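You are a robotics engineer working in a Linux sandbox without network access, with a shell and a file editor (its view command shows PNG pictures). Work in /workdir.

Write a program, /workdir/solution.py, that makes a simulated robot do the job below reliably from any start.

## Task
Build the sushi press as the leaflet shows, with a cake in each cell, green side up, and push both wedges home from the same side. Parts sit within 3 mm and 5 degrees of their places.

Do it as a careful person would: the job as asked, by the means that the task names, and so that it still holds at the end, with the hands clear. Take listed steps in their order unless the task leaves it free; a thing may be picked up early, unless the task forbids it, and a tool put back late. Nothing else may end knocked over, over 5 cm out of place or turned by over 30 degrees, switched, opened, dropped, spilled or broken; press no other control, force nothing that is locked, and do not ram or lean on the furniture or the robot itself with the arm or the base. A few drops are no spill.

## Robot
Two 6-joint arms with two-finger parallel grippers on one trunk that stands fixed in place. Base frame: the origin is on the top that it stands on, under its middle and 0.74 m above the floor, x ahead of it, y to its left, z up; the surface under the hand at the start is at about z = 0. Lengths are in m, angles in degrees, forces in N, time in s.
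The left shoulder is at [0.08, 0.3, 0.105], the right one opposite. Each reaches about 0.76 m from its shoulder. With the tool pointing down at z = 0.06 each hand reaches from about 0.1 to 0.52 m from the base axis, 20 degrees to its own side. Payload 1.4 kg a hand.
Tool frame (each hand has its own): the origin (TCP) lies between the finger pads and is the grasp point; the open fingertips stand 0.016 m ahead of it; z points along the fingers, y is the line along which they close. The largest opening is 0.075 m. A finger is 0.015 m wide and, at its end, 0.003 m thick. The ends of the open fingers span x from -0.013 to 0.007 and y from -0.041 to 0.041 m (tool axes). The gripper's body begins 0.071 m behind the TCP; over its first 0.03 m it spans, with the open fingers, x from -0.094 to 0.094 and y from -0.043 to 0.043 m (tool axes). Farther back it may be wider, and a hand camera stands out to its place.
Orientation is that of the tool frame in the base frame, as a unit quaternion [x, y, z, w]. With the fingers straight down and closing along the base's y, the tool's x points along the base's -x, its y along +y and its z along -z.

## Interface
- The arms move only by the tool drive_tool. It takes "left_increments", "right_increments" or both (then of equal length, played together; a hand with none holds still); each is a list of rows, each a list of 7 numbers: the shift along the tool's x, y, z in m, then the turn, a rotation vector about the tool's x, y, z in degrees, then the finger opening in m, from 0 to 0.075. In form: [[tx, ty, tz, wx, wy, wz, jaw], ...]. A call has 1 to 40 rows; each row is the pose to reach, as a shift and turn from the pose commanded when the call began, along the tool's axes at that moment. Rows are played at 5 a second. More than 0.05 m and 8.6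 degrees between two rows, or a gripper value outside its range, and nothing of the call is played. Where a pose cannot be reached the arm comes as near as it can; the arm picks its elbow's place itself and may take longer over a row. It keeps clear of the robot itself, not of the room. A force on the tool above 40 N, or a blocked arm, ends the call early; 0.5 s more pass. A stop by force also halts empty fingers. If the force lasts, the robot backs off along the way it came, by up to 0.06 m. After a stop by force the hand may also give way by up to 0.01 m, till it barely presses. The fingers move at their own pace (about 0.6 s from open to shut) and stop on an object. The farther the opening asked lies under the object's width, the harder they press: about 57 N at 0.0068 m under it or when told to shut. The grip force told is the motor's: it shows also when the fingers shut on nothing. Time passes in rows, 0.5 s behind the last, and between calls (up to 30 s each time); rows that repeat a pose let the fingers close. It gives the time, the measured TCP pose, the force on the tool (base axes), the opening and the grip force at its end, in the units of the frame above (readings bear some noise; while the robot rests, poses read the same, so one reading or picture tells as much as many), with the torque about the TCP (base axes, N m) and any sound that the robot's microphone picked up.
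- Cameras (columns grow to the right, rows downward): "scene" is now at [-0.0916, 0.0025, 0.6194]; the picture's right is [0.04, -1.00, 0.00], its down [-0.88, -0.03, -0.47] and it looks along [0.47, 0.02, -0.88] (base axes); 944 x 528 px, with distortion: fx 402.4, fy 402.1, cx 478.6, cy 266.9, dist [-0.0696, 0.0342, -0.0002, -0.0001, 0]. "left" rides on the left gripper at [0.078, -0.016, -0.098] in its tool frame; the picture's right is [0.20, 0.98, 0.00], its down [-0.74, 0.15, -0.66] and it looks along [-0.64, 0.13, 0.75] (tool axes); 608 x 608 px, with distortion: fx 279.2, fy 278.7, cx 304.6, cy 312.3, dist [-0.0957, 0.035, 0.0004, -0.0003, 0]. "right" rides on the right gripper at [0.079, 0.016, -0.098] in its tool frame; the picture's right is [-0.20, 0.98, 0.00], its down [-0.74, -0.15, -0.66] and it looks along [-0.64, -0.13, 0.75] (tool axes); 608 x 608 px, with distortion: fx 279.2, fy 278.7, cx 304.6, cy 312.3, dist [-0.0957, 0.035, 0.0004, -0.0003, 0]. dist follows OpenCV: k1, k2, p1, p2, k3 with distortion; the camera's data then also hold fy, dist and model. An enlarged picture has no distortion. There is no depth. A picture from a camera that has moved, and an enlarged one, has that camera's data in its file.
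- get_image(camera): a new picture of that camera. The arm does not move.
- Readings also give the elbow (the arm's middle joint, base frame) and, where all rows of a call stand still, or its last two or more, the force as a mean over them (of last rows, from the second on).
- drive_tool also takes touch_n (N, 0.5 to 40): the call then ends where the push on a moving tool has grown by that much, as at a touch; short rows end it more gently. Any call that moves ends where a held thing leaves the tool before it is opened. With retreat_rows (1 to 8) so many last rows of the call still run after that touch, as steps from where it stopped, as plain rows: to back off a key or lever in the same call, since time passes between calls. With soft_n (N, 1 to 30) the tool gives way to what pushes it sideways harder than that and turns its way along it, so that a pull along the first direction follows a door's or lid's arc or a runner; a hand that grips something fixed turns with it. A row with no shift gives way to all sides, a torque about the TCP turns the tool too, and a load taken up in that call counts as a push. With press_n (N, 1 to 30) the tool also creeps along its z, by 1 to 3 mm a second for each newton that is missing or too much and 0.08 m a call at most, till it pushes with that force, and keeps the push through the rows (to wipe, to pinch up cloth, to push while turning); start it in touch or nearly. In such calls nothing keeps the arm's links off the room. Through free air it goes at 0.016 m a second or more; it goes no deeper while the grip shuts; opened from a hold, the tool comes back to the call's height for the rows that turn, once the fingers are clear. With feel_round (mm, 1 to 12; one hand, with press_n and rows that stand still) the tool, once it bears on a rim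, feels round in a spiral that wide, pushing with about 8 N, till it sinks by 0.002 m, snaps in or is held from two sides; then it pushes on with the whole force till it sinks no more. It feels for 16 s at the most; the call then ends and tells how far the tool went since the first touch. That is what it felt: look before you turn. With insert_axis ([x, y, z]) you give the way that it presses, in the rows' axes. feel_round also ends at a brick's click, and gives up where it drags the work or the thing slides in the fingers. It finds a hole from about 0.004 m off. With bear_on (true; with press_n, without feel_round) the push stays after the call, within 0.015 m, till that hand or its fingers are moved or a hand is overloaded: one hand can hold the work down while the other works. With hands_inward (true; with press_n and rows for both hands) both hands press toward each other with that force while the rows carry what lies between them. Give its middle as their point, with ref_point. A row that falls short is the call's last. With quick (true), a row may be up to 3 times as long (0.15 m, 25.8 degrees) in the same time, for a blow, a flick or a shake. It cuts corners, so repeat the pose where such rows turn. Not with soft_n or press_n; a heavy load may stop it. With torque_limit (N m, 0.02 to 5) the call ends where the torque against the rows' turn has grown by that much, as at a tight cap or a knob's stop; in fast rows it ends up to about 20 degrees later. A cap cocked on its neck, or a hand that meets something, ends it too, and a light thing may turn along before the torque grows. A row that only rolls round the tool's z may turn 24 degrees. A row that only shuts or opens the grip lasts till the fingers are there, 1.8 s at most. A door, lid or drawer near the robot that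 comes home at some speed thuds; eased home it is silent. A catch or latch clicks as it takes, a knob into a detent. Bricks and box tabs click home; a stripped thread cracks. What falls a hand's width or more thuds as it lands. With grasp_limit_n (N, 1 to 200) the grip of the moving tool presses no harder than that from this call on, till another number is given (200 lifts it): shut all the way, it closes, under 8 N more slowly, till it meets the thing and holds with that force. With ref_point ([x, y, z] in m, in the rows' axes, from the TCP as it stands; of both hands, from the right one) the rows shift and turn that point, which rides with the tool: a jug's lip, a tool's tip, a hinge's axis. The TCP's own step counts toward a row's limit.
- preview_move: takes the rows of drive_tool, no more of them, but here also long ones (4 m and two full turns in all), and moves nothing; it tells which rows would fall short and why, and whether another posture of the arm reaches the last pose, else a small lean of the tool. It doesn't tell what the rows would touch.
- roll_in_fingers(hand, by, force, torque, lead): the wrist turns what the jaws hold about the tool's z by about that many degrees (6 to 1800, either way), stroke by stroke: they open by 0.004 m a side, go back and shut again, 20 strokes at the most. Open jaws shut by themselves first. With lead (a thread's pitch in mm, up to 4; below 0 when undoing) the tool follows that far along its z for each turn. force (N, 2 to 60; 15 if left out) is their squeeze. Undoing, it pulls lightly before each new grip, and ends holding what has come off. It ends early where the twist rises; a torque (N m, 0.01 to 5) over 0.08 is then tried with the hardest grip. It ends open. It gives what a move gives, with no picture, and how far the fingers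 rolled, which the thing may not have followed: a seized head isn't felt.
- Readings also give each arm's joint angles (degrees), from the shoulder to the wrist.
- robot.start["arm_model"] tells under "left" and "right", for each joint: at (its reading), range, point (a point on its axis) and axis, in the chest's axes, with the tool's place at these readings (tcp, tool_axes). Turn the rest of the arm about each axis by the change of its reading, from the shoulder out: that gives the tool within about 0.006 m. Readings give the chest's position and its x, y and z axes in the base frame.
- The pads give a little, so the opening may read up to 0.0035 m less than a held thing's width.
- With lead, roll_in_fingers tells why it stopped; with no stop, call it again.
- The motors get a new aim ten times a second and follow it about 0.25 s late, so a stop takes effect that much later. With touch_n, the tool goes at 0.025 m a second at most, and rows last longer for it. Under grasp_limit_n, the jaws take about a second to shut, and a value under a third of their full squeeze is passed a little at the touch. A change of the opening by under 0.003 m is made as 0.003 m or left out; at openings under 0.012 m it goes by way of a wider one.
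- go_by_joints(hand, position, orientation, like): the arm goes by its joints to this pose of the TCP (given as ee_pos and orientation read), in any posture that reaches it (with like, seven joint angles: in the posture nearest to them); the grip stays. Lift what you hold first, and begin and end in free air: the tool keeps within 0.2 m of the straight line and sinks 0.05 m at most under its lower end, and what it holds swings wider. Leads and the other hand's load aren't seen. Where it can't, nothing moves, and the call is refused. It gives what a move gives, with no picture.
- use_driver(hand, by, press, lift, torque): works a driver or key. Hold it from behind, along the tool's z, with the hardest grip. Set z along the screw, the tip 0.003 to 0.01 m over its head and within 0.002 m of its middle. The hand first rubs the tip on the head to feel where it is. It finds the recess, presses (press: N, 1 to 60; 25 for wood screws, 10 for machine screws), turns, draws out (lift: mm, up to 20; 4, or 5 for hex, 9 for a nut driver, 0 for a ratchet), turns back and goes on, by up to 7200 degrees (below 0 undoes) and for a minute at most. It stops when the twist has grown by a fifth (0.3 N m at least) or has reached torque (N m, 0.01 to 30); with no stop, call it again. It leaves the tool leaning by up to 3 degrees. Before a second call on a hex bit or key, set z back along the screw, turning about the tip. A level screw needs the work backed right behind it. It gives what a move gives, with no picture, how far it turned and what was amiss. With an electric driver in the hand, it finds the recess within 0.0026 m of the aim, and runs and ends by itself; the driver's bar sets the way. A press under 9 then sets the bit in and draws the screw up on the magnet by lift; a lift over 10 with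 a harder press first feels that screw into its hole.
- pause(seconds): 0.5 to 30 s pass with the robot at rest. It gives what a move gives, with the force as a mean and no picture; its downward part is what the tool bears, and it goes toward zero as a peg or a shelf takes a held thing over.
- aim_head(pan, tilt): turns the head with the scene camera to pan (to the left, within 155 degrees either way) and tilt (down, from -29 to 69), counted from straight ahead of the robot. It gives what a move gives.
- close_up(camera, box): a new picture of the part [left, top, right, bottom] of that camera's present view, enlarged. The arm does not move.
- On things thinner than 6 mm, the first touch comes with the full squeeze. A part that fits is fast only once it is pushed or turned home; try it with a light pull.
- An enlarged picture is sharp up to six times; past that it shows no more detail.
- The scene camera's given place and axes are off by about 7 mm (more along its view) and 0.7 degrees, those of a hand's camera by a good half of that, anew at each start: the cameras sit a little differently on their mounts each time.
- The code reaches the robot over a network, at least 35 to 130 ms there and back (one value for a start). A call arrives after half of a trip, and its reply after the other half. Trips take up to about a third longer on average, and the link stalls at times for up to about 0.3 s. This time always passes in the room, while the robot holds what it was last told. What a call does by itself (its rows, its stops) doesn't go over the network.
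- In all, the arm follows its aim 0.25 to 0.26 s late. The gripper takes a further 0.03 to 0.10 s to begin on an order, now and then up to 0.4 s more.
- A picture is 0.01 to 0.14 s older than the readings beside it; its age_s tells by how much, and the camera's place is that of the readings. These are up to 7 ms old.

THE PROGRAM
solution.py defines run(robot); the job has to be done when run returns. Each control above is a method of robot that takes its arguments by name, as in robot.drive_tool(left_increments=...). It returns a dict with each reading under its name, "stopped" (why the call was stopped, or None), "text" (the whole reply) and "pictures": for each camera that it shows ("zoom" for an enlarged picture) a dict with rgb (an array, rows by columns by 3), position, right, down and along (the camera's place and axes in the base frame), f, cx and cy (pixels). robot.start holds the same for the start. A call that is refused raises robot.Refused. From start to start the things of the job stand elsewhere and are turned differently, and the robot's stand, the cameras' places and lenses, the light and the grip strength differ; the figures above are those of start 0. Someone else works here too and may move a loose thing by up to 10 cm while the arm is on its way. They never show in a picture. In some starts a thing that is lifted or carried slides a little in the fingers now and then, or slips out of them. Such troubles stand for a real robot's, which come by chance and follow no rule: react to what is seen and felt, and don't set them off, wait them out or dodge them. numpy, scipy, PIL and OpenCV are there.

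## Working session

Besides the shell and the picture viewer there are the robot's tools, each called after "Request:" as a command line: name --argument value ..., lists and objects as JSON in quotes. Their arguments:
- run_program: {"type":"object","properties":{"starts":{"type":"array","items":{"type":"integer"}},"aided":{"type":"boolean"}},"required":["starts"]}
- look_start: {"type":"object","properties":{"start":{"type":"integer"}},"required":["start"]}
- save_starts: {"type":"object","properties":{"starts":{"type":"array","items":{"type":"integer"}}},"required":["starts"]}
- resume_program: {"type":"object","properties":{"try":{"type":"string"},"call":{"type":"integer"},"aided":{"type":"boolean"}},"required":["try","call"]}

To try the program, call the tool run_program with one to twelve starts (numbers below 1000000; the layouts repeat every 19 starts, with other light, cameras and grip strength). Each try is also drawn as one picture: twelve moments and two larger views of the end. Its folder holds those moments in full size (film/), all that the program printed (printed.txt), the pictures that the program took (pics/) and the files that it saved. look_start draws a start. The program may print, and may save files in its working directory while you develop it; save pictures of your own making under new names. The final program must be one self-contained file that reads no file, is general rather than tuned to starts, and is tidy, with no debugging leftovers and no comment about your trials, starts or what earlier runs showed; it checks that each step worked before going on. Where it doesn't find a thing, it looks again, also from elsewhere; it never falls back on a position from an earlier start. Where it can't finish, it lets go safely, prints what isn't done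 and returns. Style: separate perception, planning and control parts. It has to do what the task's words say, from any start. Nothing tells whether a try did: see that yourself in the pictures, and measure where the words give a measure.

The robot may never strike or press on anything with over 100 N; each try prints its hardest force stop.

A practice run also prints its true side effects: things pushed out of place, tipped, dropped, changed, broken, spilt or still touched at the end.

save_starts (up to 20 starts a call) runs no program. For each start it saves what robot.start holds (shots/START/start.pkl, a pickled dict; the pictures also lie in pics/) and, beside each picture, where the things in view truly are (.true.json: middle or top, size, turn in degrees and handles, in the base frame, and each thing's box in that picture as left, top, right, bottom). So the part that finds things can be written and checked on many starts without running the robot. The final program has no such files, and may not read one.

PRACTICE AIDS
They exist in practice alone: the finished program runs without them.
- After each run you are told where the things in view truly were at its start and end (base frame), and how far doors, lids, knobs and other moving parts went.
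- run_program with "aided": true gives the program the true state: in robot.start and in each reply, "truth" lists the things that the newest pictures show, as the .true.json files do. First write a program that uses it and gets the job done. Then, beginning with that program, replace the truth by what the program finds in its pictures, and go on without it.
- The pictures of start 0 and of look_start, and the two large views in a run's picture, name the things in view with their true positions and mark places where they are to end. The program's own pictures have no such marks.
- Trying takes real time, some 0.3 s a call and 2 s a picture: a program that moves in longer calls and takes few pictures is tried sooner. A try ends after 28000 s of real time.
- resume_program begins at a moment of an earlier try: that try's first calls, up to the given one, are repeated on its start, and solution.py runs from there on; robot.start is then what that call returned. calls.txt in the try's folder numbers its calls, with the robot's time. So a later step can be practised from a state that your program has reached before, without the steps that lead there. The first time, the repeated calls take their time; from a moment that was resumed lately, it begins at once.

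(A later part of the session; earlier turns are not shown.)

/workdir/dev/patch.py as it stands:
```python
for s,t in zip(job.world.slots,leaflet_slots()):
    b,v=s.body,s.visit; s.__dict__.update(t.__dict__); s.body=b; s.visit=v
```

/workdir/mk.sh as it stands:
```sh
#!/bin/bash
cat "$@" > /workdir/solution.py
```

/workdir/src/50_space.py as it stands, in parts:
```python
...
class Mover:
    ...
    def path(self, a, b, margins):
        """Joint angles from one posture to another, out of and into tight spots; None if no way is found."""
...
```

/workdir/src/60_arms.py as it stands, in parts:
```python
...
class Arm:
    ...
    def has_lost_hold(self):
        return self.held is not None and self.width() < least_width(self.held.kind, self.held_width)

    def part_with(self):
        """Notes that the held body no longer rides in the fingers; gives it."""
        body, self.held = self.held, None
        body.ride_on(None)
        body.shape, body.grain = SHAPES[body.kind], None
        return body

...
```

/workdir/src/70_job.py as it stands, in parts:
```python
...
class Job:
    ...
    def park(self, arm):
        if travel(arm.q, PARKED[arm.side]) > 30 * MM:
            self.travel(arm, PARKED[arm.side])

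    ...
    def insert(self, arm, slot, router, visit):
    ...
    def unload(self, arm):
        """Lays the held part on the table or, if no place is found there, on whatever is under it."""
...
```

```bash
cd /workdir && cat src/70_job.py
```

```text
# ======================================================================================
# Control: the job
# ======================================================================================
FOLDED = np.array([0, 0, 0, 70, 0, 0]) * DEG
GROPING = (0, 0, 2.5, -2.5, 5, -5)
MOVES_PER_SLOT, PUSHES = 20, 4


class Job:
    """Builds the press slot by slot, and looks after each step whether it worked."""

    def __init__(self, robot):
        self.rig, self.world = Rig(robot), World()
        self.arms = {side: Arm(self.rig, side) for side in SIDES}
        self.calibrations = {side: arm.calibration for side, arm in self.arms.items()}
        self.eyes = Eyes(self.rig, self.arms, self.world)

    # ---------------------------------------------------------------- getting about
    def mover(self, arm):
        others = [node for other in self.arms.values() if other is not arm for node in other.nodes()]
        return arm.mover(Space(self.world.obstacles(without=arm.held) + others))

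    def travel(self, arm, q):
        margins = (10 * MM, 5 * MM) if arm.calibrated else (24 * MM, 14 * MM)
        path = self.mover(arm).path(arm.q, q, margins)
        if path is None:
            raise Trouble(f'no free way for the {arm.side} arm')
        arm.follow(path)

    def park(self, arm):
        if travel(arm.q, PARKED[arm.side]) > 30 * MM:
            self.travel(arm, PARKED[arm.side])

    def use(self, side):
        """Gets the other arm out of the way and this one ready."""
        arm = self.arms[side]
        for other in self.arms.values():
            if other is not arm:
                self.park(other)
        if not arm.calibrated:
            self.calibrate(arm)
        return arm

    def calibrate(self, arm):
        """Looks at the press from postures that tell most about where the arm truly is."""
        base, good = self.world.base, 0
        arm.set_jaw(WIDEST)
        postures = self.mover(arm).viewpoints(base.T[:3, 3] + 0.04 * Z, (0.2, 0.32), [], 60)
        for _ in range(min(10, len(postures))):
            gains = [np.linalg.slogdet(arm.calibration.expected_camera(q)[1])[1] - 2 * travel(arm.q, q) for q in postures]
            self.travel(arm, postures.pop(int(np.argmax(gains))))
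            if self.eyes.check_press():
                arm.calibration.doubt(1.0 * bool(good))
                raise Trouble('the press has been moved')
            view = self.eyes.hand_view(arm, base.corners() if good > 1 else None, 10 * MM)
            good += self.eyes.fit_press(arm, [view])
            if good == 5:
                arm.calibrated = True
                return
        arm.calibration.doubt(1.0 * bool(good))
        raise Trouble(f'the {arm.side} camera does not make out the press')

    # ---------------------------------------------------------------- finding things
    def prepare(self):
        for arm in self.arms.values():
            arm.follow([arm.q, FOLDED, PARKED[arm.side]])
        pan = self.rig.readings['head pan, tilt'][0]
        for change in (0, 15, -15, 35, -35):
            self.eyes.aim_head(pan + change)
            wide = self.eyes.find_base()
            if wide:
                self.sweep(self.eyes.survey(wide))
                return
        raise Trouble('the base of the press is not to be seen')

    def sweep(self, wide, needed=None):
        """Searches with the hands' cameras for missing parts where the scene camera could not see; for a needed kind, everywhere."""
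        grid = np.stack(np.meshgrid(*[np.arange(*span, 0.02) for span in self.world.zone()], [0.02], indexing='ij'), -1)[:, :, 0]
        spots = grid.reshape(-1, 3)
        weights = np.where(wide.inside(wide.project(spots), 10) & wide.unhidden(spots, self.world.bodies), 1.0, 8.0)
        weights[(spots[:, 0] < 0.04) | ~in_sight(spots.mean(0) + 100 * Z, spots, self.world.obstacles()[1:], 0.0)] = 0.0
        if self.world.lost_at is not None:
            weights *= 1 + 30 * (np.linalg.norm((spots - self.world.lost_at)[:, :2], axis=1) < 0.06)
        for _ in range(14):
            urgent = needed and self.lacks(needed)
            if not self.world.missing(RESTS) or self.holder() or not (urgent or (weights > 1).sum() > 12):
                return
            target = spots[(ndimage.gaussian_filter(weights.reshape(grid.shape[:2]), 3).ravel() * (weights > 0)).argmax()]
            weights[np.linalg.norm(spots - target, axis=1) < 0.05] = 0.0
            arm = self.use('left' if target[1] > 0 else 'right')
            if self.turn_camera_to(arm, target):
                view = self.eyes.search_missing(arm)
                near = np.linalg.norm(spots - arm.camera.T[:3, 3], axis=1) < 0.42
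                weights[near & view.inside(view.project(spots), 50) & view.unhidden(spots, self.world.bodies)] = 0.0

    def lacks(self, kind):
        """Whether no part of that kind is known to lie about, or one of them has been lost."""
        lost = self.world.lost_at is not None and self.world.missing([kind])
        return bool(lost) or not any(body.kind == kind for body in self.world.loose())

    def turn_camera_to(self, arm, target, without=None):
        """Takes the hand to a new place from which its camera sees a point; False if there is none."""
        self.back_off(arm)
        arm.set_jaw(WIDEST)
        postures = self.mover(arm).viewpoints(target, (0.17, 0.3), self.world.obstacles(without)[1:], 12)
        postures = [q for q in postures if travel(arm.q, q) > 60 * MM]
        if postures:
            self.travel(arm, min(postures, key=lambda q: travel(arm.q, q)))
        return bool(postures)

    # ---------------------------------------------------------------- taking a part
    def pick(self, slot):
        choice = choose_part(self.world, self.calibrations, slot)
        if choice is None:
            for body in self.world.loose():
                if body.kind == slot.kind:
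                    self.look_again(body)
            raise Trouble(f'no {slot.kind} can be taken')
        router, visit = choice
        arm, body = self.use(visit.side), router.body
        self.hover(arm, visit.T, visit)
        if not self.eyes.fit_loose(arm, body):
            self.eyes.find_again(arm, body)
            return
        if body.kind != slot.kind:
            return
        if slot is self.world.next_slot() and slot.has_taken(self.world.base, body):
            self.world.seat(slot, body)
            slot.visit = visit
            return
        planned, visit = visit, router.take(arm.side, visit.grip, body.T)
        if visit is None or np.greater(distance(visit.T, planned.T), (9 * MM, 12 * DEG)).any():
            return
        self.grasp(arm, body, visit)

    def look_again(self, body):
        """Looks for a part from close by; forgets it if it isn't there."""
        arm = self.use('left' if body.middle()[1] > 0 else 'right')
        self.turn_camera_to(arm, body.middle(), body)
        self.eyes.find_again(arm, body)

    def back_off(self, arm):
        way = self.mover(arm).way_out(arm.q, 20 * MM)
        if way:
            arm.follow(way)

    def grasp(self, arm, body, visit):
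        grip = visit.grip
        arm.jaw = visit.jaw
        body.failed_grips += (grip.T,)
        arm.slide(moved(visit.T, visit.away))
        arm.feel_to(moved(visit.T, 4 * MM * unit(visit.away)), LIGHT_TOUCH)
        if arm.feel_to(visit.T, LIGHT_TOUCH) > 3 * MM:
            arm.slide(moved(visit.T, visit.away))
            raise Trouble(f'the fingers met something on their way to the {body.kind}')
        if body.kind == 'cake':
            arm.shut_softly(grip.width)
        else:
            arm.set_jaw(0.0, grasp_limit_n=SQUEEZE)
        if not least_width(body.kind, grip.width) < arm.width() < grip.width + 3 * MM:
            if body.kind in CROSS_WALLS and grip.width < 12 * MM and 4 * MM < arm.width() < 11 * MM:
                body.thickness += np.sign(arm.width() - grip.width)
                self.world.sort_cross_walls()
            arm.set_jaw(max(visit.jaw, min(arm.width() + 6 * MM, WIDEST)))
            arm.slide(moved(visit.T, visit.away))
            raise Trouble(f'the fingers did not close on the {body.kind} as they should')
        arm.take_hold(body, grip)
        height = body.middle()[2]
        arm.slide(moved(arm.tool(), FIRST_LIFT * Z))
        seen = self.eyes.fit_held(arm, self.eyes.hand_view(arm, body.corners(), 10 * MM))
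        if body.middle()[2] < height + FIRST_LIFT / 2:
            self.release(arm, visit)
            raise Trouble(f'the {body.kind} did not come up with the fingers')
        body.failed_grips = body.failed_grips[:-1]
        if seen and body.kind != 'cake' and grip.flush:
            self.eyes.learn_from_grip(arm, grip)

    # ---------------------------------------------------------------- putting it down
    def put(self, arm, slot):
        self.check_walls()
        router = Router(self.world, self.calibrations, arm.held, slot)
        visit = router.next_visit(arm.side, arm.grip())
        if visit is None:
            raise Trouble(f'no place for the {arm.held.kind} as it is held')
        if visit.drop is None:
            self.set_down(arm, visit)
        else:
            self.insert(arm, slot, router, visit)

    def check_walls(self):
        """Checks the press and its long walls, which fall over easily; True if the press has been moved."""
        has_moved = self.eyes.check_press()
        if self.eyes.toppled_walls():
            raise Trouble('a long wall does not show in its groove')
        return has_moved

    def carry_to(self, arm, part):
        self.travel(arm, arm.calibration.joints(part @ arm.grip().T))

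    def look_at_held(self, arm, *points):
        """Fits the held part anew and gives the hand's view, which also shows the points."""
        view = self.eyes.hand_view(arm, np.vstack([arm.held.corners(), *points]), 15 * MM)
        self.eyes.fit_held(arm, view)
        return view

    def release(self, arm, visit):
        arm.let_go(visit.jaw)
        if arm.slide(moved(arm.tool(), visit.away)):
            raise Trouble('the opened hand is caught')

    def set_down(self, arm, visit):
        body = arm.held
        self.carry_to(arm, moved(visit.part, 25 * MM * Z))
        self.look_at_held(arm)
        if np.greater(distance(visit.part @ arm.grip().T, visit.T), (6 * MM, 4 * DEG)).any():
            return
        arm.slide(moved(visit.part, 12 * MM * Z) @ arm.grip().T)
        arm.feel_to(moved(visit.part, -3 * MM * Z) @ arm.grip().T, LIGHT_TOUCH)
        self.release(arm, visit)
        body.T = self.world.ground().resting_prior(body, 1, 1).mean
        body.rested += (body.T,)

    def insert(self, arm, slot, router, visit):
        body, base, slot.visit = arm.held, self.world.base, visit
        home = inverse(base.T) @ moved(visit.part, -visit.drop * router.way)

        def part_at(out):
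            return base.T @ moved(home, out * slot.way)
        self.carry_to(arm, part_at(slot.clear))
        self.align(arm, part_at(slot.clear), part_at(0))
        visit = router.seat(arm.side, arm.grip())
        if visit is None or distance(visit.part, part_at(0))[1] > 1:
            return
        mouth = slot.entry + 5 * MM
        if slot.clear > mouth + 10 * MM:
            arm.feel_to(part_at(mouth) @ arm.grip().T, LIGHT_TOUCH)
            self.align(arm, part_at(mouth), part_at(0))
        for attempt, aside in enumerate(GROPING[:1] if body.kind == 'cake' else GROPING):
            unsure = aside * (0.6 if body.kind == 'wedge' else 1) * MM * unit(np.cross(arm.tool()[:3, 1], router.way))
            if attempt:
                arm.slide(part_at(mouth) @ arm.grip().T)
                if self.check_walls():
                    break
                self.align(arm, moved(part_at(mouth), unsure), part_at(0))
            if body.kind == 'wedge':
                entered = self.thread(arm, moved(part_at(slot.entry - 8 * MM), unsure), part_at(visit.drop))
            elif body.kind == 'cake':
                entered = all(self.ease_down(arm, part_at(out)) for out in (slot.entry - 4.5 * MM, visit.drop))
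            else:
                entered = body.kind not in CROSS_WALLS or self.ease_down(arm, moved(part_at(slot.entry - 4.5 * MM), unsure))
                entered = entered and self.lower(arm, moved(part_at(visit.drop), unsure), not visit.drop)
                # A part that jams well inside is let go there: drawn back, it could lift the press.
                entered |= body.T[2, 3] < part_at(slot.entry - 12 * MM)[2, 3]
            if entered:
                self.release(arm, visit)
                self.world.seat(slot, body)
                slot.visit = visit
                self.confirm(arm, slot)
                return
            print(f'The {slot.name} stuck short of its place.')
        arm.slide(moved(arm.tool(), (part_at(slot.clear) - body.T)[:3, 3]))

    def lower(self, arm, part, to_rest):
        """Lowers the held part to a pose, and a little beyond if it is to come to rest there; False if it sticks."""
        beyond = 1.5 * MM * to_rest
        force = LIGHT_TOUCH if arm.held.kind in ('cake', 'lid') else FIRM_TOUCH
        arm.feel_to(moved(part, -beyond * Z) @ arm.grip().T, force)
        return arm.held.T[2, 3] - part[2, 3] < 2.5 * MM

    def thread(self, arm, begun, home):
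        """Puts a wedge's tip into its post and pushes it on; False if the tip missed. The light press yields to a miss unfelt."""
        arm.feel_to(begun @ arm.grip().T, LIGHT_TOUCH)
        seen = self.eyes.fit_pushed_press(arm, self.look_at_held(arm, apply(home, arm.held.shape.corners)))
        if not seen or (inverse(arm.held.T) @ begun)[1, 3] > 4.5 * MM:
            return False
        arm.feel_to(home @ arm.grip().T, LIGHT_TOUCH)
        return True

    def ease_down(self, arm, part):
        """Lowers the held part a short way; False if it met something. It then turns in the grip, mostly unfelt."""
        reached, before = self.lower(arm, part, False), arm.held.corners()
        self.look_at_held(arm)
        return reached and np.linalg.norm(arm.held.corners() - before, axis=1).max() < (3.5 if arm.held.kind == 'cake' else 2.5) * MM

    def align(self, arm, part, home):
        """Brings the held part to a pose by the press, as the hand's camera sees them both."""
        corners = arm.held.shape.corners
        for _ in range(4):
            view = self.look_at_held(arm, apply(home, corners))
            if not self.eyes.fit_press(arm, [view]) and not self.eyes.fit_press(arm, [self.eyes.hand_view(arm)]):
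                arm.calibration.doubt(0.15)
                raise Trouble('the press does not show where it should')
            if arm.held.kind == 'bar':
                self.eyes.fit_bar_ends(arm.held)
                arm.held_at = arm.held.local
            error = np.linalg.norm(arm.held.corners() - apply(part, corners), axis=1).max()
            if error > 0.6 * MM and 1.5 * MM < arm.feel_to(part @ arm.grip().T, FIRM_TOUCH) < 4 * MM:
                arm.feel_to(part @ arm.grip().T, FIRM_TOUCH)
            if error < 2.5 * MM:
                return

    def inspect(self, arm, slot, from_here):
        """Fits a part that was let go in its slot, if need be also from elsewhere; False if it doesn't show."""
        body, seen = slot.body, False
        for attempt in range(not from_here, 3):
            self.world.seat(slot, body)
            if not attempt or self.turn_camera_to(arm, body.middle() + body.shape.centre[2] * Z, body):
                seen = self.eyes.fit_seated(arm, slot, slot.visit.drop or 0.0)
            if seen and (attempt or slot.has_taken(self.world.base, body)):
                break
        return seen

    def confirm(self, arm, slot, from_here=True):
        """Looks whether the part has gone into its place; if not, it counts as loose again."""
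        body, seen = slot.body, self.inspect(arm, slot, from_here)
        if seen and slot.has_taken(self.world.base, body):
            if body.kind != 'wedge':
                self.world.seat(slot, body)
            return True
        print(f'The {slot.name} does not sit in its place.')
        self.world.unseat(slot)
        if not seen:
            self.world.forget(body)
        return False

    # ---------------------------------------------------------------- the wedges
    def drive_home(self, slot):
        """Looks at a wedge in its post and pushes it to its depth; True if it was there already."""
        base, further, visit = self.world.base, 0.0, wedge_squeeze(self.world, self.calibrations, slot)
        arm = self.use(visit.side)
        self.hover(arm, visit.T, visit)
        for push in range(PUSHES):
            if not self.confirm(arm, slot):
                return False
            if slot.holds(base, slot.body):
                return push == 0
            depth = slot.offset(base, slot.body)[0][1]
            further -= np.clip(depth / 2, -1 * MM, 1 * MM) * bool(push)
            if depth > PLAY['wedge'][0][1] * MM:
                self.draw_back(self.use(slot.visit.side), slot)
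            visit = wedge_squeeze(self.world, self.calibrations, slot, further)
            arm = self.use(visit.side)
            self.squeeze_in(arm, slot, visit)
        self.confirm(arm, slot)
        return False

    def squeeze_in(self, arm, slot, visit):
        behind = min(0.0, slot.offset(self.world.base, slot.body)[0][1] + 9 * MM) * visit.part[:3, 1]
        self.hover(arm, moved(visit.T, behind), visit)
        self.eyes.fit_press(arm, [self.eyes.hand_view(arm, slot.body.corners(), 60 * MM)], without=slot.body)
        if arm.feel_to(moved(visit.T, behind), LIGHT_TOUCH) < 4 * MM:
            arm.slide(visit.T)
            for jaw in visit.grip.width + np.array([12, 8, 4, 0]) * MM:
                arm.set_jaw(jaw, grasp_limit_n=GENTLE_SQUEEZE)
            arm.set_jaw(visit.jaw)
        arm.slide(moved(arm.tool(), visit.away))
        self.eyes.check_press()

    def draw_back(self, arm, slot):
        """Takes a wedge that has gone too deep by the head again, and leaves it short of its place."""
        body, visit = slot.body, slot.visit
        taking, way = body.T @ shift(y=-3 * MM) @ visit.grip.T, slot.offset(self.world.base, body)[0][1] + slot.drops[0]
        self.hover(arm, taking, visit)
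        arm.feel_to(taking, LIGHT_TOUCH)
        arm.set_jaw(0.0, grasp_limit_n=GENTLE_SQUEEZE)
        if abs(arm.width() - visit.grip.width) < 2 * MM:
            arm.slide(moved(arm.tool(), -way * body.T[:3, 1]))
            body.T = body.T @ shift(y=-way)
        arm.set_jaw(visit.jaw)
        arm.slide(moved(arm.tool(), visit.away))

    def hover(self, arm, T, visit):
        """Brings the hand, opened as for the visit, to where it would set out for a pose."""
        if abs(arm.jaw - visit.jaw) > 1 * MM:
            self.back_off(arm)
            arm.set_jaw(visit.jaw)
        if distance(arm.tool(), moved(T, visit.away))[0] > 20 * MM or distance(arm.tool(), T)[1] > 10 * DEG:
            self.travel(arm, arm.calibration.joints(moved(T, visit.away)))
        else:
            arm.slide(moved(T, visit.away))

    # ---------------------------------------------------------------- the whole
    def holder(self):
        return next((arm for arm in self.arms.values() if arm.held), None)

    def recover(self):
        """Finds out anew where things are after something went wrong."""
        for arm in self.arms.values():
            if arm.has_lost_hold():
                body = arm.part_with()
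                self.back_off(arm)
                arm.set_jaw(WIDEST)
                self.eyes.find_again(arm, body)
        for arm in self.arms.values():
            self.park(arm)
        wide, slot = self.eyes.survey(), self.world.next_slot()
        if self.holder() or self.reclaim(slot):
            return
        self.sweep(wide, slot.kind)
        if self.lacks(slot.kind):
            raise Trouble(f'a {slot.kind} is not to be found')

    def reclaim(self, slot):
        """Looks whether a part that was lost or doubted at its slot lies in it after all."""
        world = self.world
        there = [body for body in world.loose() if body.kind == slot.kind and slot.is_near(world.base, body.middle(), 15 * MM)]
        fallen = world.missing([slot.kind]) and world.lost_at is not None and slot.is_near(world.base, world.lost_at, 0.1)
        if not slot.visit or not (there or fallen):
            return False
        arm = self.use(slot.visit.side)
        if not there:
            there = [Body(slot.kind, slot.poses(world.base)[0])]
            world.bodies += there
        world.seat(slot, there[0])
        return self.confirm(arm, slot, from_here=False)

    def advance(self, slot):
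        """Makes one move toward filling a slot. What lies on the press out of its turn is taken off first."""
        world, arm = self.world, self.holder()
        if arm and arm.held.kind == slot.kind:
            self.put(arm, slot)
        elif arm:
            self.unload(arm)
        else:
            strays = [body for body in world.loose() if body.kind != slot.kind and world.on_press(body)]
            self.pick(world.next_slot(max(strays, key=lambda body: body.middle()[2]).kind) if strays else slot)

    def fill(self):
        """Works on the first empty slot till none is left; False if one of them takes too many moves."""
        world, troubled = self.world, False
        while slot := world.next_slot():
            slot.moves += 1
            if slot.moves > MOVES_PER_SLOT:
                return False
            try:
                if troubled or (not self.holder() and self.lacks(slot.kind)):
                    self.recover()
                troubled = False
                if world.next_slot() is slot:
                    self.advance(slot)
            except Trouble as trouble:
                print(f'{slot.name}: {trouble}.')
                troubled = True
            if slot.body:
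                world.lost_at = None
        return True

    def build(self):
        """Fills the slots in their order. Work on one wedge can loosen the other, so they are seen to in turn."""
        self.prepare()
        wedges = [slot for slot in self.world.slots if slot.kind == 'wedge']
        for round_ in range(1, 2 * PUSHES):
            if not self.fill():
                return
            try:
                if self.drive_home(wedges[round_ % 2]) and round_ > 1 and not self.world.unfinished():
                    return
            except Trouble as trouble:
                print(f'Pushing a wedge home: {trouble}.')

    def unload(self, arm):
        """Lays the held part on the table or, if no place is found there, on whatever is under it."""
        slot = next(slot for slot in self.world.slots if slot.kind == arm.held.kind)
        router = Router(self.world, self.calibrations, arm.held, slot)
        visit = router.relay(arm.side, arm.grip())[1] or router.lay_aside(arm.side, arm.grip())
        if visit:
            self.set_down(arm, visit)
        else:
            arm.feel_to(moved(arm.tool(), -arm.held.corners()[:, 2].min() * Z), LIGHT_TOUCH)
            arm.let_go(min(arm.width() + 10 * MM, WIDEST))

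    def leave(self):
        """Empties both hands and takes them clear."""
        for arm in sorted(self.arms.values(), key=lambda arm: arm.held is None):
            for _ in range(3):
                try:
                    if arm.has_lost_hold():
                        arm.part_with()
                    if arm.held:
                        self.unload(arm)
                    self.park(arm)
                    break
                except Trouble as trouble:
                    print(f'Clearing the {arm.side} hand: {trouble}.')


def run(robot):
    job = Job(robot)
    try:
        job.build()
    except Trouble as trouble:
        print(f'Giving up: {trouble}.')
    job.leave()
    undone = [slot.name for slot in job.world.unfinished()]
    print('Not in place: ' + ', '.join(undone) + '.' if undone else 'The press is built.')
```

```bash
cd /workdir && python3 - <<'E'
import sys; sys.path.insert(0,'dev'); from ed import *
sub('src/70_job.py','''            for _ in range(3):
                try:
                    if arm.has_lost_hold():
                        arm.part_with()
                    if arm.held:
                        self.unload(arm)
                    self.park(arm)
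                    break
''','''            for _ in range(6):
                try:
                    if arm.has_lost_hold():
                        arm.part_with()
                    if not arm.held:
                        self.park(arm)
                        break
                    self.unload(arm)
''')
E
./mk.sh src/*.py dev/tail.py && python3 -c "import solution" ; grep -n "!!\|PICK\|PUT" runs/045_start29/dev.txt | head -30 | cut -c1-170; cat src/34_world.py
```

```text
41: 320  200 #69 PICK far long wall right w10 tilt 15 cam-low jaw 28 g2.0 c0.0 drop None at [322.9 107.   48.3] 
50: 341  225 #81 PUT right w10 tilt 15 cam-low jaw 20 g0.0 c0.1 drop 0.0 at [ 406.4 -195.2   63.2]
59: 356  242 #91 PICK near long wall right w10 tilt 15 cam-low jaw 22 g0.6 c0.4 drop None at [265.1 163.3  48.7] 
70: 370  260 #105 PUT right w10 tilt 15 cam-low jaw 20 g0.0 c0.1 drop 0.0 at [ 342.  -140.8   60.2]
80: 408  276 #115 PICK left end wall left w10 tilt 30 cam-low jaw 28 g2.7 c0.0 drop None at [294.4 389.   44.7] 
89: 435  313 #132 PUT left w10 tilt 30 cam-low jaw 20 g0.0 c1.7 drop 0.0 at [322.5 -53.8  72.2]
113: 472  344 #153 !! The left end wall does not sit in its place.
114: 474  344 #153 PICK left end wall right w10 tilt 12 cam-low jaw 22 g1.7 c0.5 drop None at [425.4 -52.4  64.9] 
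116: 493  372 #163 PICK left end wall right w10 tilt 21 cam-low jaw 22 g1.7 c0.1 drop None at [423.2 -55.5  76.6] 
125: 507  385 #173 PUT right w10 tilt 15 cam-low jaw 20 g0.0 c3.8 drop 0.008 at [420.4 -54.6  70.6]
142: 531  407 #189 !! The left end wall does not sit in its place.
143: 533  407 #189 PICK left end wall right w10 tilt 10 cam-low jaw 28 g1.7 c0.5 drop None at [424.9 -54.1  65.1] 
153: 551  424 #202 PUT right w10 tilt 17 cam-low jaw 20 g0.0 c2.7 drop 0.008 at [422.7 -54.2  70.2]
173: 580  450 #220 !! The left end wall does not sit in its place.
174: 582  450 #220 PICK left end wall right w10 tilt 13 cam-low jaw 22 g1.7 c0.8 drop None at [423.8 -54.3  67.8] 
183: 594  465 #231 PUT right w10 tilt 15 cam-low jaw 20 g0.0 c3.3 drop 0.008 at [421.1 -54.5  71.1]
200: 617  487 #247 !! The left end wall does not sit in its place.
201: 619  487 #247 PICK left end wall right w10 tilt 15 cam-low jaw 28 g1.7 c1.0 drop None at [422.4 -54.9  70.6] 
210: 636  502 #260 PUT right w10 tilt 15 cam-low jaw 20 g0.0 c2.7 drop 0.004 at [422.3 -54.6  66.2]
228: 660  527 #277 !! The left end wall does not sit in its place.
229: 663  527 #277 PICK left end wall right w10 tilt 14 cam-low jaw 22 g1.7 c0.9 drop None at [423.6 -54.1  68.3] 
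238: 675  541 #288 PUT right w10 tilt 15 cam-low jaw 20 g0.0 c3.0 drop 0.004 at [421.6 -54.5  66.5]
256: 699  565 #305 !! The left end wall does not sit in its place.
257: 700  565 #305 PICK left end wall right w10 tilt 13 cam-low jaw 28 g1.7 c1.6 drop None at [423.4 -51.9  63.3] 
266: 719  581 #318 PUT right w10 tilt 15 cam-low jaw 20 g0.0 c3.8 drop 0.008 at [419.7 -53.1  69.4]
283: 740  604 #334 !! The left end wall does not sit in its place.
284: 743  604 #334 PICK left end wall right w10 tilt 15 cam-low jaw 28 g1.7 c1.5 drop None at [420.4 -53.5  71. ] 
293: 756  619 #345 PUT right w10 tilt 15 cam-low jaw 20 g0.0 c2.9 drop 0.004 at [420.5 -53.4  66.3]
311: 782  642 #362 !! The left end wall does not sit in its place.
312: 783  642 #362 PICK left end wall right w10 tilt 12 cam-low jaw 22 g1.7 c1.2 drop None at [422.8 -51.1  62.9] 

# ======================================================================================
# Perception: what is known of the table
# ======================================================================================
PLAY = {'cake': ((7, 7, 9), 9), 'lid': ((2.5, 2.5, 3), 4), 'bar': ((3, 3, 3), 4), 'wedge': ((1.5, 0.8, 1.5), 3.8)}
# The wedges go 1.75 mm deeper than the leaflet draws them, so that their heavy heads cannot tip them over the bar's edge.
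WEDGE_Y = -6 + 1.75


class Slot:
    """A part's place in the base's frame, as the leaflet shows it.

    Counted in mm from there along `way`, the part is well outside at `clear` and meets its neighbours at `entry`.
    Where the fingers have no room, it may be let go short of its place by one of `drops`.
    """

    def __init__(self, name, kind, position, across, clear, entry, drops=(0,), way=Z):
        self.name, self.kind, self.way, self.body, self.visit, self.moves = name, kind, way, None, None, 0
        self.local = pose(np.array(position) * MM) @ turn(Z, 90 * DEG * across)
        self.clear, self.entry, self.drops = clear * MM, entry * MM, np.array(drops) * MM

    def poses(self, base, out=0.0):
        """The equivalent poses of the part, that far out of its place."""
        return [base.T @ moved(self.local, out * self.way) @ flip for flip in symmetries(self.kind)]

    def pose_for(self, base, body):
        return min(self.poses(base), key=lambda T: distance(T, body.T)[1])

    def offset(self, base, body):
        """How the body lies against its place: the shift of its middle in the base's frame, and its turn."""
        T = self.pose_for(base, body)
        return (body.middle() - apply(T, body.shape.centre)) @ base.T[:3, :3], distance(T, body.T)[1]

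    def is_near(self, base, point, reach):
        return np.linalg.norm(apply(self.poses(base)[0], SHAPES[self.kind].centre) - point) < reach

    def holds(self, base, body, plays=PLAY):
        """Whether the body shows in its place, within the play that the press leaves it."""
        offset, angle = self.offset(base, body)
        shifts, degrees = plays.get(self.kind, ((2, 2, 2), 4))
        return body.kind == self.kind and (np.abs(offset) < np.multiply(shifts, MM)).all() and angle < degrees * DEG

    def has_taken(self, base, body):
        """The same, but a wedge need only be in its post."""
        return self.holds(base, body, {**PLAY, 'wedge': ((4, 20, 5), 14)})


def leaflet_slots():
    sides = (('left', -1), ('right', 1))
    return ([Slot(f'{name} long wall', 'long wall', (0, s * GROOVE_Y, SLAB_TOP), False, 18, 6)
             for name, s in (('far', 1), ('near', -1))]
            + [Slot(f'{name} {kind}', kind, (s * x, 0, FLOOR_TOP), True, 46, 19.4, (0, 4, 8, 12))
               for kind, x in (('end wall', END_WALL_X), ('divider', DIVIDER_X)) for name, s in sides]
            + [Slot(f'{name} cake', 'cake', (s * CELL_PITCH, 0, FLOOR_TOP), False, 46, 38, (25, 28, 31))
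               for name, s in (('middle', 0),) + sides]
            + [Slot('lid', 'lid', (0, 0, 58), False, 17, 8), Slot('bar', 'bar', (0, 0, 96), False, 54, 46)]
            + [Slot(f'{name} wedge', 'wedge', (s * POST_X, WEDGE_Y, 109.8), False, 46, 34, (3.5,), unit((0, -1, 0.06)))
               for name, s in sides])


FLOOR = Shape([block(both(2000), both(2000), (-500, 0))])
# Round the press's own part of the table nothing is looked at: the arms keep off the wall and high above the sides.
WORK_ZONE = np.array([(-0.40, 0.34), (-0.62, 0.62)])
SURROUNDINGS = Shape([block((370, 900), both(1500), (0, 900))]
                     + [block(xs, (s * 625, s * 1500), (0, top)) for s in (-1, 1) for xs, top in (((-900, 400), 110), ((20, 400), 300))])


class World:
    """The things found so far. Parts in the press ride on its base, and a held part rides on the hand's camera."""

    def __init__(self):
        self.bodies, self.refuted, self.slots, self.home, self.lost_at = [], [], leaflet_slots(), None, None

    def of_kind(self, *kinds):
        return [body for body in self.bodies if body.kind in kinds]

    @property
    def base(self):
        return self.of_kind('base')[0]

    def press(self):
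        return [self.base] + [slot.body for slot in self.slots if slot.body]

    def loose(self):
        return [body for body in self.bodies if body.kind in RESTS and body.carrier is None]

    def missing(self, kinds):
        return {kind: COUNTS[kind] - len(self.of_kind(kind)) for kind in kinds if len(self.of_kind(kind)) < COUNTS[kind]}

    def forget(self, body):
        self.bodies.remove(body)
        self.refuted.append(body)
        self.lost_at = body.middle()

    def sort_cross_walls(self):
        """Names the loose cross walls by their thickness, so that there are not too many of either kind."""
        walls = sorted((body for body in self.loose() if body.kind in CROSS_WALLS), key=lambda body: -body.thickness)
        thick, thin = (COUNTS[kind] - sum(body not in walls for body in self.of_kind(kind)) for kind in CROSS_WALLS)
        ends = np.clip(sum(body.thickness > 0 for body in walls), len(walls) - thin, thick)
        for rank, body in enumerate(walls):
            body.kind = CROSS_WALLS[int(rank >= ends)]
            body.shape = SHAPES[body.kind]

    def on_press(self, body):
        """Whether a loose part lies on the press or in it."""
        points = apply(inverse(self.base.T) @ body.T, body.shape.face_points)
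        return ((np.abs(points[:, :2]) < self.base.shape.high[:2]).all(1) & (points[:, 2] > SLAB_TOP * MM)).mean() > 0.3

    def zone(self):
        return WORK_ZONE + self.home[:2, None]

    def ground(self, without=None):
        return Ground(b for b in self.of_kind(*BOARDS) + self.press() if b is not without)

    def unfinished(self):
        return [slot for slot in self.slots if not (slot.body and slot.holds(self.base, slot.body))]

    def next_slot(self, kind=None):
        """The first empty slot, or the first for that kind of part."""
        return next((slot for slot in self.slots if not slot.body and kind in (None, slot.kind)), None)

    def seat(self, slot, body):
        body.ride_on(self.base)
        body.T, slot.body = slot.pose_for(self.base, body), body

    def unseat(self, slot):
        slot.body.ride_on(None)
        slot.body = None

    def obstacles(self, without=None):
        nodes = [Node(np.eye(4), FLOOR), Node(np.eye(4), ROBOT_STAND)]
        if self.home is not None:
            nodes.append(Node(pose(self.home), SURROUNDINGS))
        for board in self.of_kind('mould board'):
            nodes.append(Node(max((board.T @ turn(Z, k * 90 * DEG) for k in range(4)), key=lambda T: T[0, 0]), RACKS))
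        return nodes + [Node(body.T, LEAFLET_STAND) if body.kind == 'leaflet' else body
                        for body in self.bodies if body is not without]
```

```bash
cd /workdir && cat src/62_eyes.py
```

```text
# ======================================================================================
# Perception: taking pictures and keeping the world up to date
# ======================================================================================
SURE, GOOD, FAIR, POOR = 0.7, 0.52, 0.45, 0.35


def box_round(lens, camera, points, margin):
    """The box of a camera's plain picture that holds the points and a margin (m) round them."""
    points = (np.asarray(points)[:, None] + margin * np.vstack([np.eye(3), -np.eye(3)])).reshape(-1, 3)
    local = apply(inverse(camera), points)
    flat = np.clip(local[:, :2] / np.maximum(local[:, 2:], 0.02), -1.4, 1.4)
    square = np.minimum((flat ** 2).sum(1, keepdims=True), 2.0)
    pixels = flat * (1 + lens['dist'][0] * square + lens['dist'][1] * square ** 2) * lens['f'] + (lens['cx'], lens['cy'])
    size = np.array(lens['rgb'].shape[1::-1])
    span = size * np.clip((np.ptp(np.clip(pixels, 0, size), axis=0) / size).max(), 0.22, 1)
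    middle = (np.clip(pixels, 0, size).min(0) + np.clip(pixels, 0, size).max(0)) / 2
    corner = np.clip(middle - span / 2, 0, size - span)
    return [int(v) for v in np.r_[corner, corner + span]]


def carried_over(covariance, source, target):
    """The covariance of one frame's pose as felt in another frame."""
    A = adjoint(inverse(target) @ source)
    return A @ covariance @ A.T


def seat_priors(slot, base, fall):
    """The ways in which a part may lie after it was let go that far out of its slot, the right one first."""
    body, home = slot.body, slot.body.T
    if body.kind == 'wedge':
        tipped = home @ shift(y=-10.75 * MM) @ turn(X, 6 * DEG) @ shift(y=7 * MM)
        return [Prior(body, spread((0.7, slack, 0.25), (tilt, 1, 1.5)), T)
                for T, slack, tilt in ((home, 2.5, 0.4), (tipped, 4, 1.2), (tipped @ shift(y=-10 * MM), 7, 3))]
    twist = min(4.0, 0.15 / body.shape.radius)
    priors = [Prior(body, spread(2 + out / (4 * MM), twist + out / (3 * MM), pose(body.shape.centre)), moved(home, out * base.T[:3, 2]))
              for out in dict.fromkeys((0.0, fall / 2, fall))]
    if body.kind == 'cake':
        tumbles = [turn(axis, angle * DEG) for axis in (X, Y) for angle in (30, -30, 60, -60, 90, -90)] + [OVERTURNED]
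        priors += [Prior(body, spread(4, 8, pose(body.shape.centre)), home @ lying('cake', tumble)) for tumble in tumbles]
    return priors + [Prior(body, priors[0].covariance, T) for T in body.look_alikes()]


def toppled_priors(body, home):
    """The ways in which a long wall may lean or lie after it was pushed over in its groove."""
    edge = (FLOOR_TOP - SLAB_TOP) * MM
    return [Prior(body, spread((3, 4, 2), (8, 1, 1), pose(body.shape.centre)),
                  home @ shift(y=-s * 5 * MM, z=edge) @ turn(X, s * lean * DEG) @ shift(y=s * 5 * MM, z=-sunk * MM))
            for s in (1, -1) for lean, sunk in ((90, 11), (90, 4), (60, 6), (35, 6), (18, 6))]


class Eyes:
    """Takes pictures and fits the world and the arms' calibrations to them."""

    def __init__(self, rig, arms, world):
        self.rig, self.arms, self.world = rig, arms, world
        self.lenses, self.whites = rig.robot.start['pictures'], {}
        self.scene = self.scene_prior = None

    def _picture(self, name, camera=None, points=None, margin=0.0):
        lens = self.lenses[name]
        box = [0, 0, *lens['rgb'].shape[1::-1]] if points is None else box_round(lens, camera.T, points, margin)
        return self.rig.call('close_up', camera=name, box=box)['pictures']['zoom']

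    def _classified(self, name, view, whole):
        """Whole pictures tell the colour of the table in this camera, by which materials are told apart."""
        whites = self.whites.setdefault(name, [])
        white = view.table_colour() if whole and len(whites) < 3 else None
        if white is not None:
            whites.append(white)
        view.classify(np.median(whites, axis=0) if whites else np.full(3, np.median(view.coarse)))
        return view

    def aim_head(self, pan):
        self.rig.call('aim_head', pan=float(pan), tilt=58.0)
        self.scene = None

    def scene_view(self, points=None, margin=0.0):
        picture = self._picture('scene', self.scene, points, margin)
        if self.scene is None:
            self.scene = Node(told_pose(picture))
            self.scene_prior = Prior(self.scene, spread((5, 5, 8), 0.6))
        screens = [node for arm in self.arms.values() for node in arm.nodes()]
        return self._classified('scene', View(picture, self.scene, screens, 4 * MM), points is None)

    def hand_view(self, arm, points=None, margin=0.0):
        picture = self._picture(arm.side, arm.camera, points, margin)
        arm.update(told_pose(picture) @ inverse(arm.calibration.told_mount))
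        screens = arm.nodes()
        for node in screens[len(LINKS):]:
            node.ride_on(arm.camera)
        view = View(picture, arm.camera, screens[:2] + screens[len(LINKS):-1], (1.2 if arm.calibrated else 4) * MM, True)
        return self._classified(arm.side, view, points is None)

    def _learn(self, arm, covariance):
        arm.calibration.learn(arm.q, arm.camera.T, covariance)

    def _expect(self, arm):
        mean, covariance = arm.calibration.expected_camera(arm.q)
        return Prior(arm.camera, covariance, mean)

    # ---------------------------------------------------------------- the scene camera
    def find_base(self):
        """Finds the base in the whole scene picture."""
        view = self.scene_view()
        zone = self.world.zone() if self.world.home is not None else ((0.1, 0.6), (-0.45, 0.45))
        seated = self.world.press()[1:] if self.world.of_kind('base') else []
        found = search({'base': 1}, [view], [], zone, 0.25 if seated else 0.4)
        if not found:
            return None
        T = max((found[0].T @ flip for flip in symmetries('base')), key=lambda T: T[0, 1])
        if self.world.home is None:
            self.world.bodies.append(found[0])
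            self.world.home = T[:3, 3] * (1, 1, 0)
        self.world.base.T = T
        return view

    def _follow_press(self, views=None):
        """Fits the press to the scene camera's views near its place; gives the agreement, or None if it is hidden."""
        base = self.world.base
        views = views or [self.scene_view(base.corners(), 10 * MM)]
        before, pairs = base.T, [(view, body) for view in views for body in self.world.press()]
        share, number, _ = locate(pairs, self.world.bodies, Prior(base, base.level_spread((2, 2, 0.01), (0.01, 0.01, 1))), 2)
        if share < POOR or number < 150 or np.abs(apply(before, base.shape.corners) - base.corners()).max() < 1.5 * MM:
            base.T = before
        return share if number >= 150 else None

    def check_press(self, views=None):
        """Follows the press in the scene camera, and searches for it if it shows poorly; True if it has been moved."""
        base = self.world.base
        before, share = base.T, self._follow_press(views)
        if share is not None and share < GOOD:
            near = base.T
            rival = self.find_base() and self._follow_press(views)
            if not rival or rival < max(share + 0.05, FAIR):
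                base.T = near
                if share < POOR:
                    raise Trouble('the press is not to be seen')
        return np.abs(apply(before, base.shape.corners) - base.corners()).max() > 4 * MM

    def toppled_walls(self, views=None):
        """The slots whose long wall no longer shows in its groove. Once the cross walls are all in, none can fall."""
        world, slots = self.world, []
        for slot in world.slots:
            if slot.kind == 'long wall' and slot.body and world.next_slot('divider'):
                views, body = views or [self.scene_view(world.base.corners(), 10 * MM)], slot.body
                share, number, _ = locate([(view, body) for view in views], world.bodies, Prior(body, spread(0.7, 0.5)), 3)
                world.seat(slot, body)
                slots += [slot] * (share < POOR and number > 120)
        return slots

    def _find_toppled(self, views):
        """Looks for a missing long wall inside the press, where it doesn't stand out by its colour."""
        world = self.world
        for slot in world.slots:
            if slot.kind == 'long wall' and slot.visit and not slot.body and world.missing([slot.kind]):
                body, fits = Body(slot.kind, np.eye(4)), []
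                for prior in toppled_priors(body, slot.poses(world.base)[0]):
                    body.T = prior.mean
                    fits.append((locate([(view, body) for view in views], world.bodies + [body], prior, 4)[0], len(fits), body.T))
                share, _, body.T = max(fits)
                world.bodies += [body] * (share > GOOD)

    def survey(self, wide=None):
        """Looks the whole table over with the scene camera: forgets what has moved and searches for what is missing."""
        world, first = self.world, wide is not None
        (near, far), (right, left) = world.zone() * (1, 0.97) + ((0.06, 0), (0.04, 0))
        x, y = (near + far) / 2 - 0.04, world.home[1]
        views = [self.scene_view([(a, b, 0) for a in xs for b in ys], 10 * MM)
                 for xs in ((near, x), (x, far)) for ys in ((right + 0.08, y), (y, left - 0.08))]
        views.append(wide or self.scene_view())
        if first:
            self._level_scene(views)
        else:
            self.check_press(views)
        for slot in self.toppled_walls(views):
            print(f'The {slot.name} has fallen over.')
            for other in world.slots:
                if other is slot or (other.body and other.kind in CROSS_WALLS):
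                    world.unseat(other)
        for body in world.loose() + ([] if first else world.of_kind(*BOARDS)):
            traces = trace_all([(view, body) for view in views], world.bodies, 5)
            share, number = agreement(traces, 2.5)
            if share < 0.45 or number < 25:
                world.bodies.remove(body)
        self._find_toppled(views)
        for kinds in SEARCH_ROUNDS[1:]:
            self._search(kinds, views, 0.4 if kinds == BOARDS else 0.47)
            if first and kinds == BOARDS:
                self._level_scene(views)
                self._find_leaflet(views)
        if first:
            self._level_scene(views)
        return views[-1]

    def _search(self, kinds, views, least):
        """Searches for the missing things of some kinds; again after a find, which may have drawn attention from others."""
        world, found = self.world, True
        while found and world.missing(kinds):
            total = sum(world.missing(kinds).values())
            wanted = dict.fromkeys(kinds, total) if kinds == CROSS_WALLS else world.missing(kinds)
            found = search(wanted, views, world.bodies, world.zone() + ((0, 0), (0.03, -0.03)), least, world.refuted)[:total]
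            world.bodies += found
            if kinds == CROSS_WALLS:
                self._gauge(found, views)

    def _gauge(self, walls, views, weight=1.0):
        """End walls and dividers differ only in thickness, so each is fitted as both."""
        for wall in walls:
            others = [body for body in self.world.bodies if body is not wall]
            thick, thin = (rate(Body(kind, wall.T), views, others, self.world.ground(), 0.0) for kind in CROSS_WALLS)
            wall.thickness += weight * (thick.agreement - thin.agreement)
        self.world.sort_cross_walls()

    def _level_scene(self, views):
        """Corrects the scene camera's pose so that the things found lie flat on the table."""
        world, things = self.world, [body for body in self.world.bodies if body.kind != 'leaflet']
        for reach in (6, 4):
            priors = [(world.ground() if body.kind in RESTS else Ground([])).resting_prior(body, 20, 5) for body in things]
            refine([(view, body) for view in views for body in things], world.bodies, priors + [self.scene_prior], reach)
        for body in world.of_kind('base', *BOARDS):
            body.T = Ground([]).resting_prior(body, 1, 1).mean

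    def _find_leaflet(self, views):
        """The leaflet stands behind the press; where it isn't made out, the arms keep further off."""
        leaflet = Body('leaflet', pose(self.world.home + (0.16, 0, 0)))
        prior = Prior(leaflet, spread((18, 18, 1), (0.3, 1, 4)))
        if locate([(view, leaflet) for view in views], self.world.bodies + [leaflet], prior, 5)[0] < GOOD:
            leaflet.T = moved(prior.mean, -0.02 * X)
        self.world.bodies.append(leaflet)

    # ---------------------------------------------------------------- the hands' cameras
    def fit_press(self, arm, views, without=None):
        """Finds where the hand's camera is against the press; False if the press doesn't show as it should."""
        pairs = [(view, body) for view in views for body in self.world.press() if body is not without]
        before, prior = arm.camera.T, self._expect(arm)
        wider = Prior(arm.camera, prior.covariance + carried_over(spread((1.5, 1.5, 0.5), 0.3), self.world.base.T, before), prior.mean)
        share, number, _ = locate(pairs, self.world.bodies, wider, 3 if arm.calibrated else 8)
        if share < (POOR if arm.calibrated else FAIR) or number < 100:
            arm.camera.T = before
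            return False
        self._learn(arm, refine(pairs, self.world.bodies, [prior], 4)[1][arm.camera])
        return True

    def fit_pushed_press(self, arm, view):
        """The same for a press that the hand may have shifted or tilted, from which the arm must not learn."""
        prior, play = self._expect(arm), spread((1.5, 4, 0.5), (1.2, 0.2, 1.2))
        prior = Prior(arm.camera, prior.covariance + carried_over(play, self.world.base.T, arm.camera.T), arm.camera.T)
        return locate([(view, body) for body in self.world.press()], self.world.bodies, prior, 5)[0] > POOR

    def _likeliest(self, view, priors, handicap, enough):
        """Fits a body from each prior, unless the first agrees well enough; gives the best one's agreement and number.

        Rice is full of edges, so a cake is judged by its green and its grains as well.
        """
        body, fits = priors[0].node, []
        for prior in priors:
            body.T = prior.mean
            share, number, _ = locate([(view, body)], self.world.bodies, prior, 4)
            share *= number / (number + 5)
            green, grain = (view.green_match(self.world.bodies), view.grain_match(body)) if body.kind == 'cake' else (0.0, 0.0)
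            fits.append((share + green + grain - handicap * bool(fits), share, len(fits), body.T))
            if grain > 0.45 or (fits[0][1] > enough and body.kind != 'cake'):
                break
        _, share, which, body.T = max(fits, key=lambda fit: fit[0])
        return share, which

    def fit_held(self, arm, view):
        """Finds how the held part sits in the fingers: as it was taken, or slid between the pads. False if it doesn't show."""
        body, taken = arm.held, arm.camera.T @ arm.held_at
        pads = inverse(taken) @ arm.tool() @ PAD
        guesses = [(0, (0.7, 1.2, 0.7), (1, 1, 1)), (0, (6, 1.5, 6), (1.5, 10, 1.5))]
        if body.kind == 'cake':
            body.shape = squashed_cake(int(np.abs(pads[:3, 1]).argmax()), min(1.0, round(arm.width() / arm.held_width, 2)))
            guesses += [(tip, (4, 1.5, 4), (1.5, 10, 1.5)) for tip in (25, -25, 50, -50)]
        priors = [Prior(body, spread(shifts, turns, pads), taken @ pads @ turn(Y, tip * DEG) @ inverse(pads))
                  for tip, shifts, turns in guesses]
        share, slid = self._likeliest(view, priors, 0.08, SURE - 0.05)
        seen = share > (FAIR if slid else POOR)
        if not seen:
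            body.T = taken
        elif body.kind == 'cake' and (not slid or view.grain_match(body) > 0.3):
            arm.held_at, body.grain = body.local, view.grain_of(body)
        elif slid and share > GOOD:
            arm.held_at = body.local
        return seen

    def fit_bar_ends(self, bar):
        """Shifts the bar along itself to where the scene camera shows its ends. The hand's camera sees little but its sides."""
        before, view, bodies = bar.T, self.scene_view(bar.corners(), 30 * MM), self.world.bodies
        locate([(view, bar)], bodies, Prior(bar, spread((0.3, 3, 3), 1.2)), 2)
        bar.T = before @ end_shift(bar, [view], bodies, 100 * MM)
        share, number, _ = locate([(view, bar)], bodies, Prior(bar, spread((5, 2, 2), 1)), 4)
        bar.T = before @ shift(x=(inverse(before) @ bar.T)[0, 3] * (share > GOOD and number > 60))

    def learn_from_grip(self, arm, grip):
        """The part's faces lie against the pads, which shows where the camera is on the hand."""
        mount = inverse(arm.held.T @ grip.square) @ arm.camera.T
        arm.calibration.learn_mount(mount, spread((50, 0.5, 50), (1, 30, 1), inverse(mount) @ PAD))
        arm.calibration.pin(arm.q, arm.camera.T)

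    def fit_loose(self, arm, body):
        """Finds a loose part near where it should be, from close by; False if it isn't there."""
        world, view = self.world, self.hand_view(arm, body.corners(), 22 * MM)
        camera_prior, fits = self._expect(arm), []
        if body.kind == 'bar':
            self.fit_bar_ends(body)
        elif body.kind in CROSS_WALLS:
            self._gauge([body], [view], 2.0)
        for T in [body.T] + body.look_alikes():
            body.T = T
            prior = world.ground().resting_prior(body, 2, 2)
            play = carried_over(camera_prior.covariance, arm.camera.T, T) + spread(1.5, min(4.0, 0.1 / body.shape.radius))
            share, number, _ = locate([(view, body)], world.bodies, Prior(body, prior.covariance + play), 5)
            fits.append((support(share, number) * (0.95 if fits else 1), share, number, prior, body.T))
        _, share, number, prior, body.T = max(fits, key=lambda fit: fit[0])
        if share < SURE - 0.1 * (body.kind != 'wedge'):
            rival = self._search_near(body, [view], 40 * MM)
            if rival and rival.agreement > share + 0.03:
                body.T = rival.T
                return True
        if share < GOOD or number < 40:
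            return False
        before = arm.camera.T, body.T
        covariances = refine([(view, body)], world.bodies, [camera_prior, prior], 4)[1]
        if camera_prior.cost() + prior.cost() < 25:
            self._learn(arm, covariances[arm.camera])
        else:
            arm.camera.T, body.T = before
        return True

    def _search_near(self, body, views, reach):
        others = [b for b in self.world.bodies if b is not body]
        found = search({body.kind: 1}, views, others, body.middle()[:2, None] + (-reach, reach))
        return found[0] if found else None

    def find_again(self, arm, body):
        """Searches the hand's whole picture for a part that has gone from its place; forgets it if it isn't there."""
        found = self._search_near(body, [self.hand_view(arm)], 0.14)
        if found:
            body.T = found.T
        else:
            self.world.forget(body)

    def fit_seated(self, arm, slot, fall):
        """Finds a part that was let go that far out of its slot; False if it doesn't show near there."""
        body, base = slot.body, self.world.base
        view = self.hand_view(arm, body.corners(), 30 * MM)
        self.fit_press(arm, [view], without=body)
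        home = body.T
        if body.kind == 'bar':
            self.fit_bar_ends(body)
        handicap, enough = 0.12 if body.kind == 'cake' else 0.04, 1.0 if body.kind == 'wedge' else SURE
        share, _ = self._likeliest(view, seat_priors(slot, base, fall), handicap, enough)
        others = [other for other in self.world.bodies if other is not body]
        seen = share > (GOOD + 0.05 if body.kind == 'bar' else FAIR)
        seen &= body.kind != 'cake' or view.green_match(self.world.bodies) > view.green_match(others)
        if not seen:
            body.T = home
        return seen

    def search_missing(self, arm):
        """Searches the hand's whole picture for whatever is missing; gives the view."""
        view = self.hand_view(arm)
        for kinds in SEARCH_ROUNDS[2:]:
            self._search(kinds, [view], 0.5)
        return view
```

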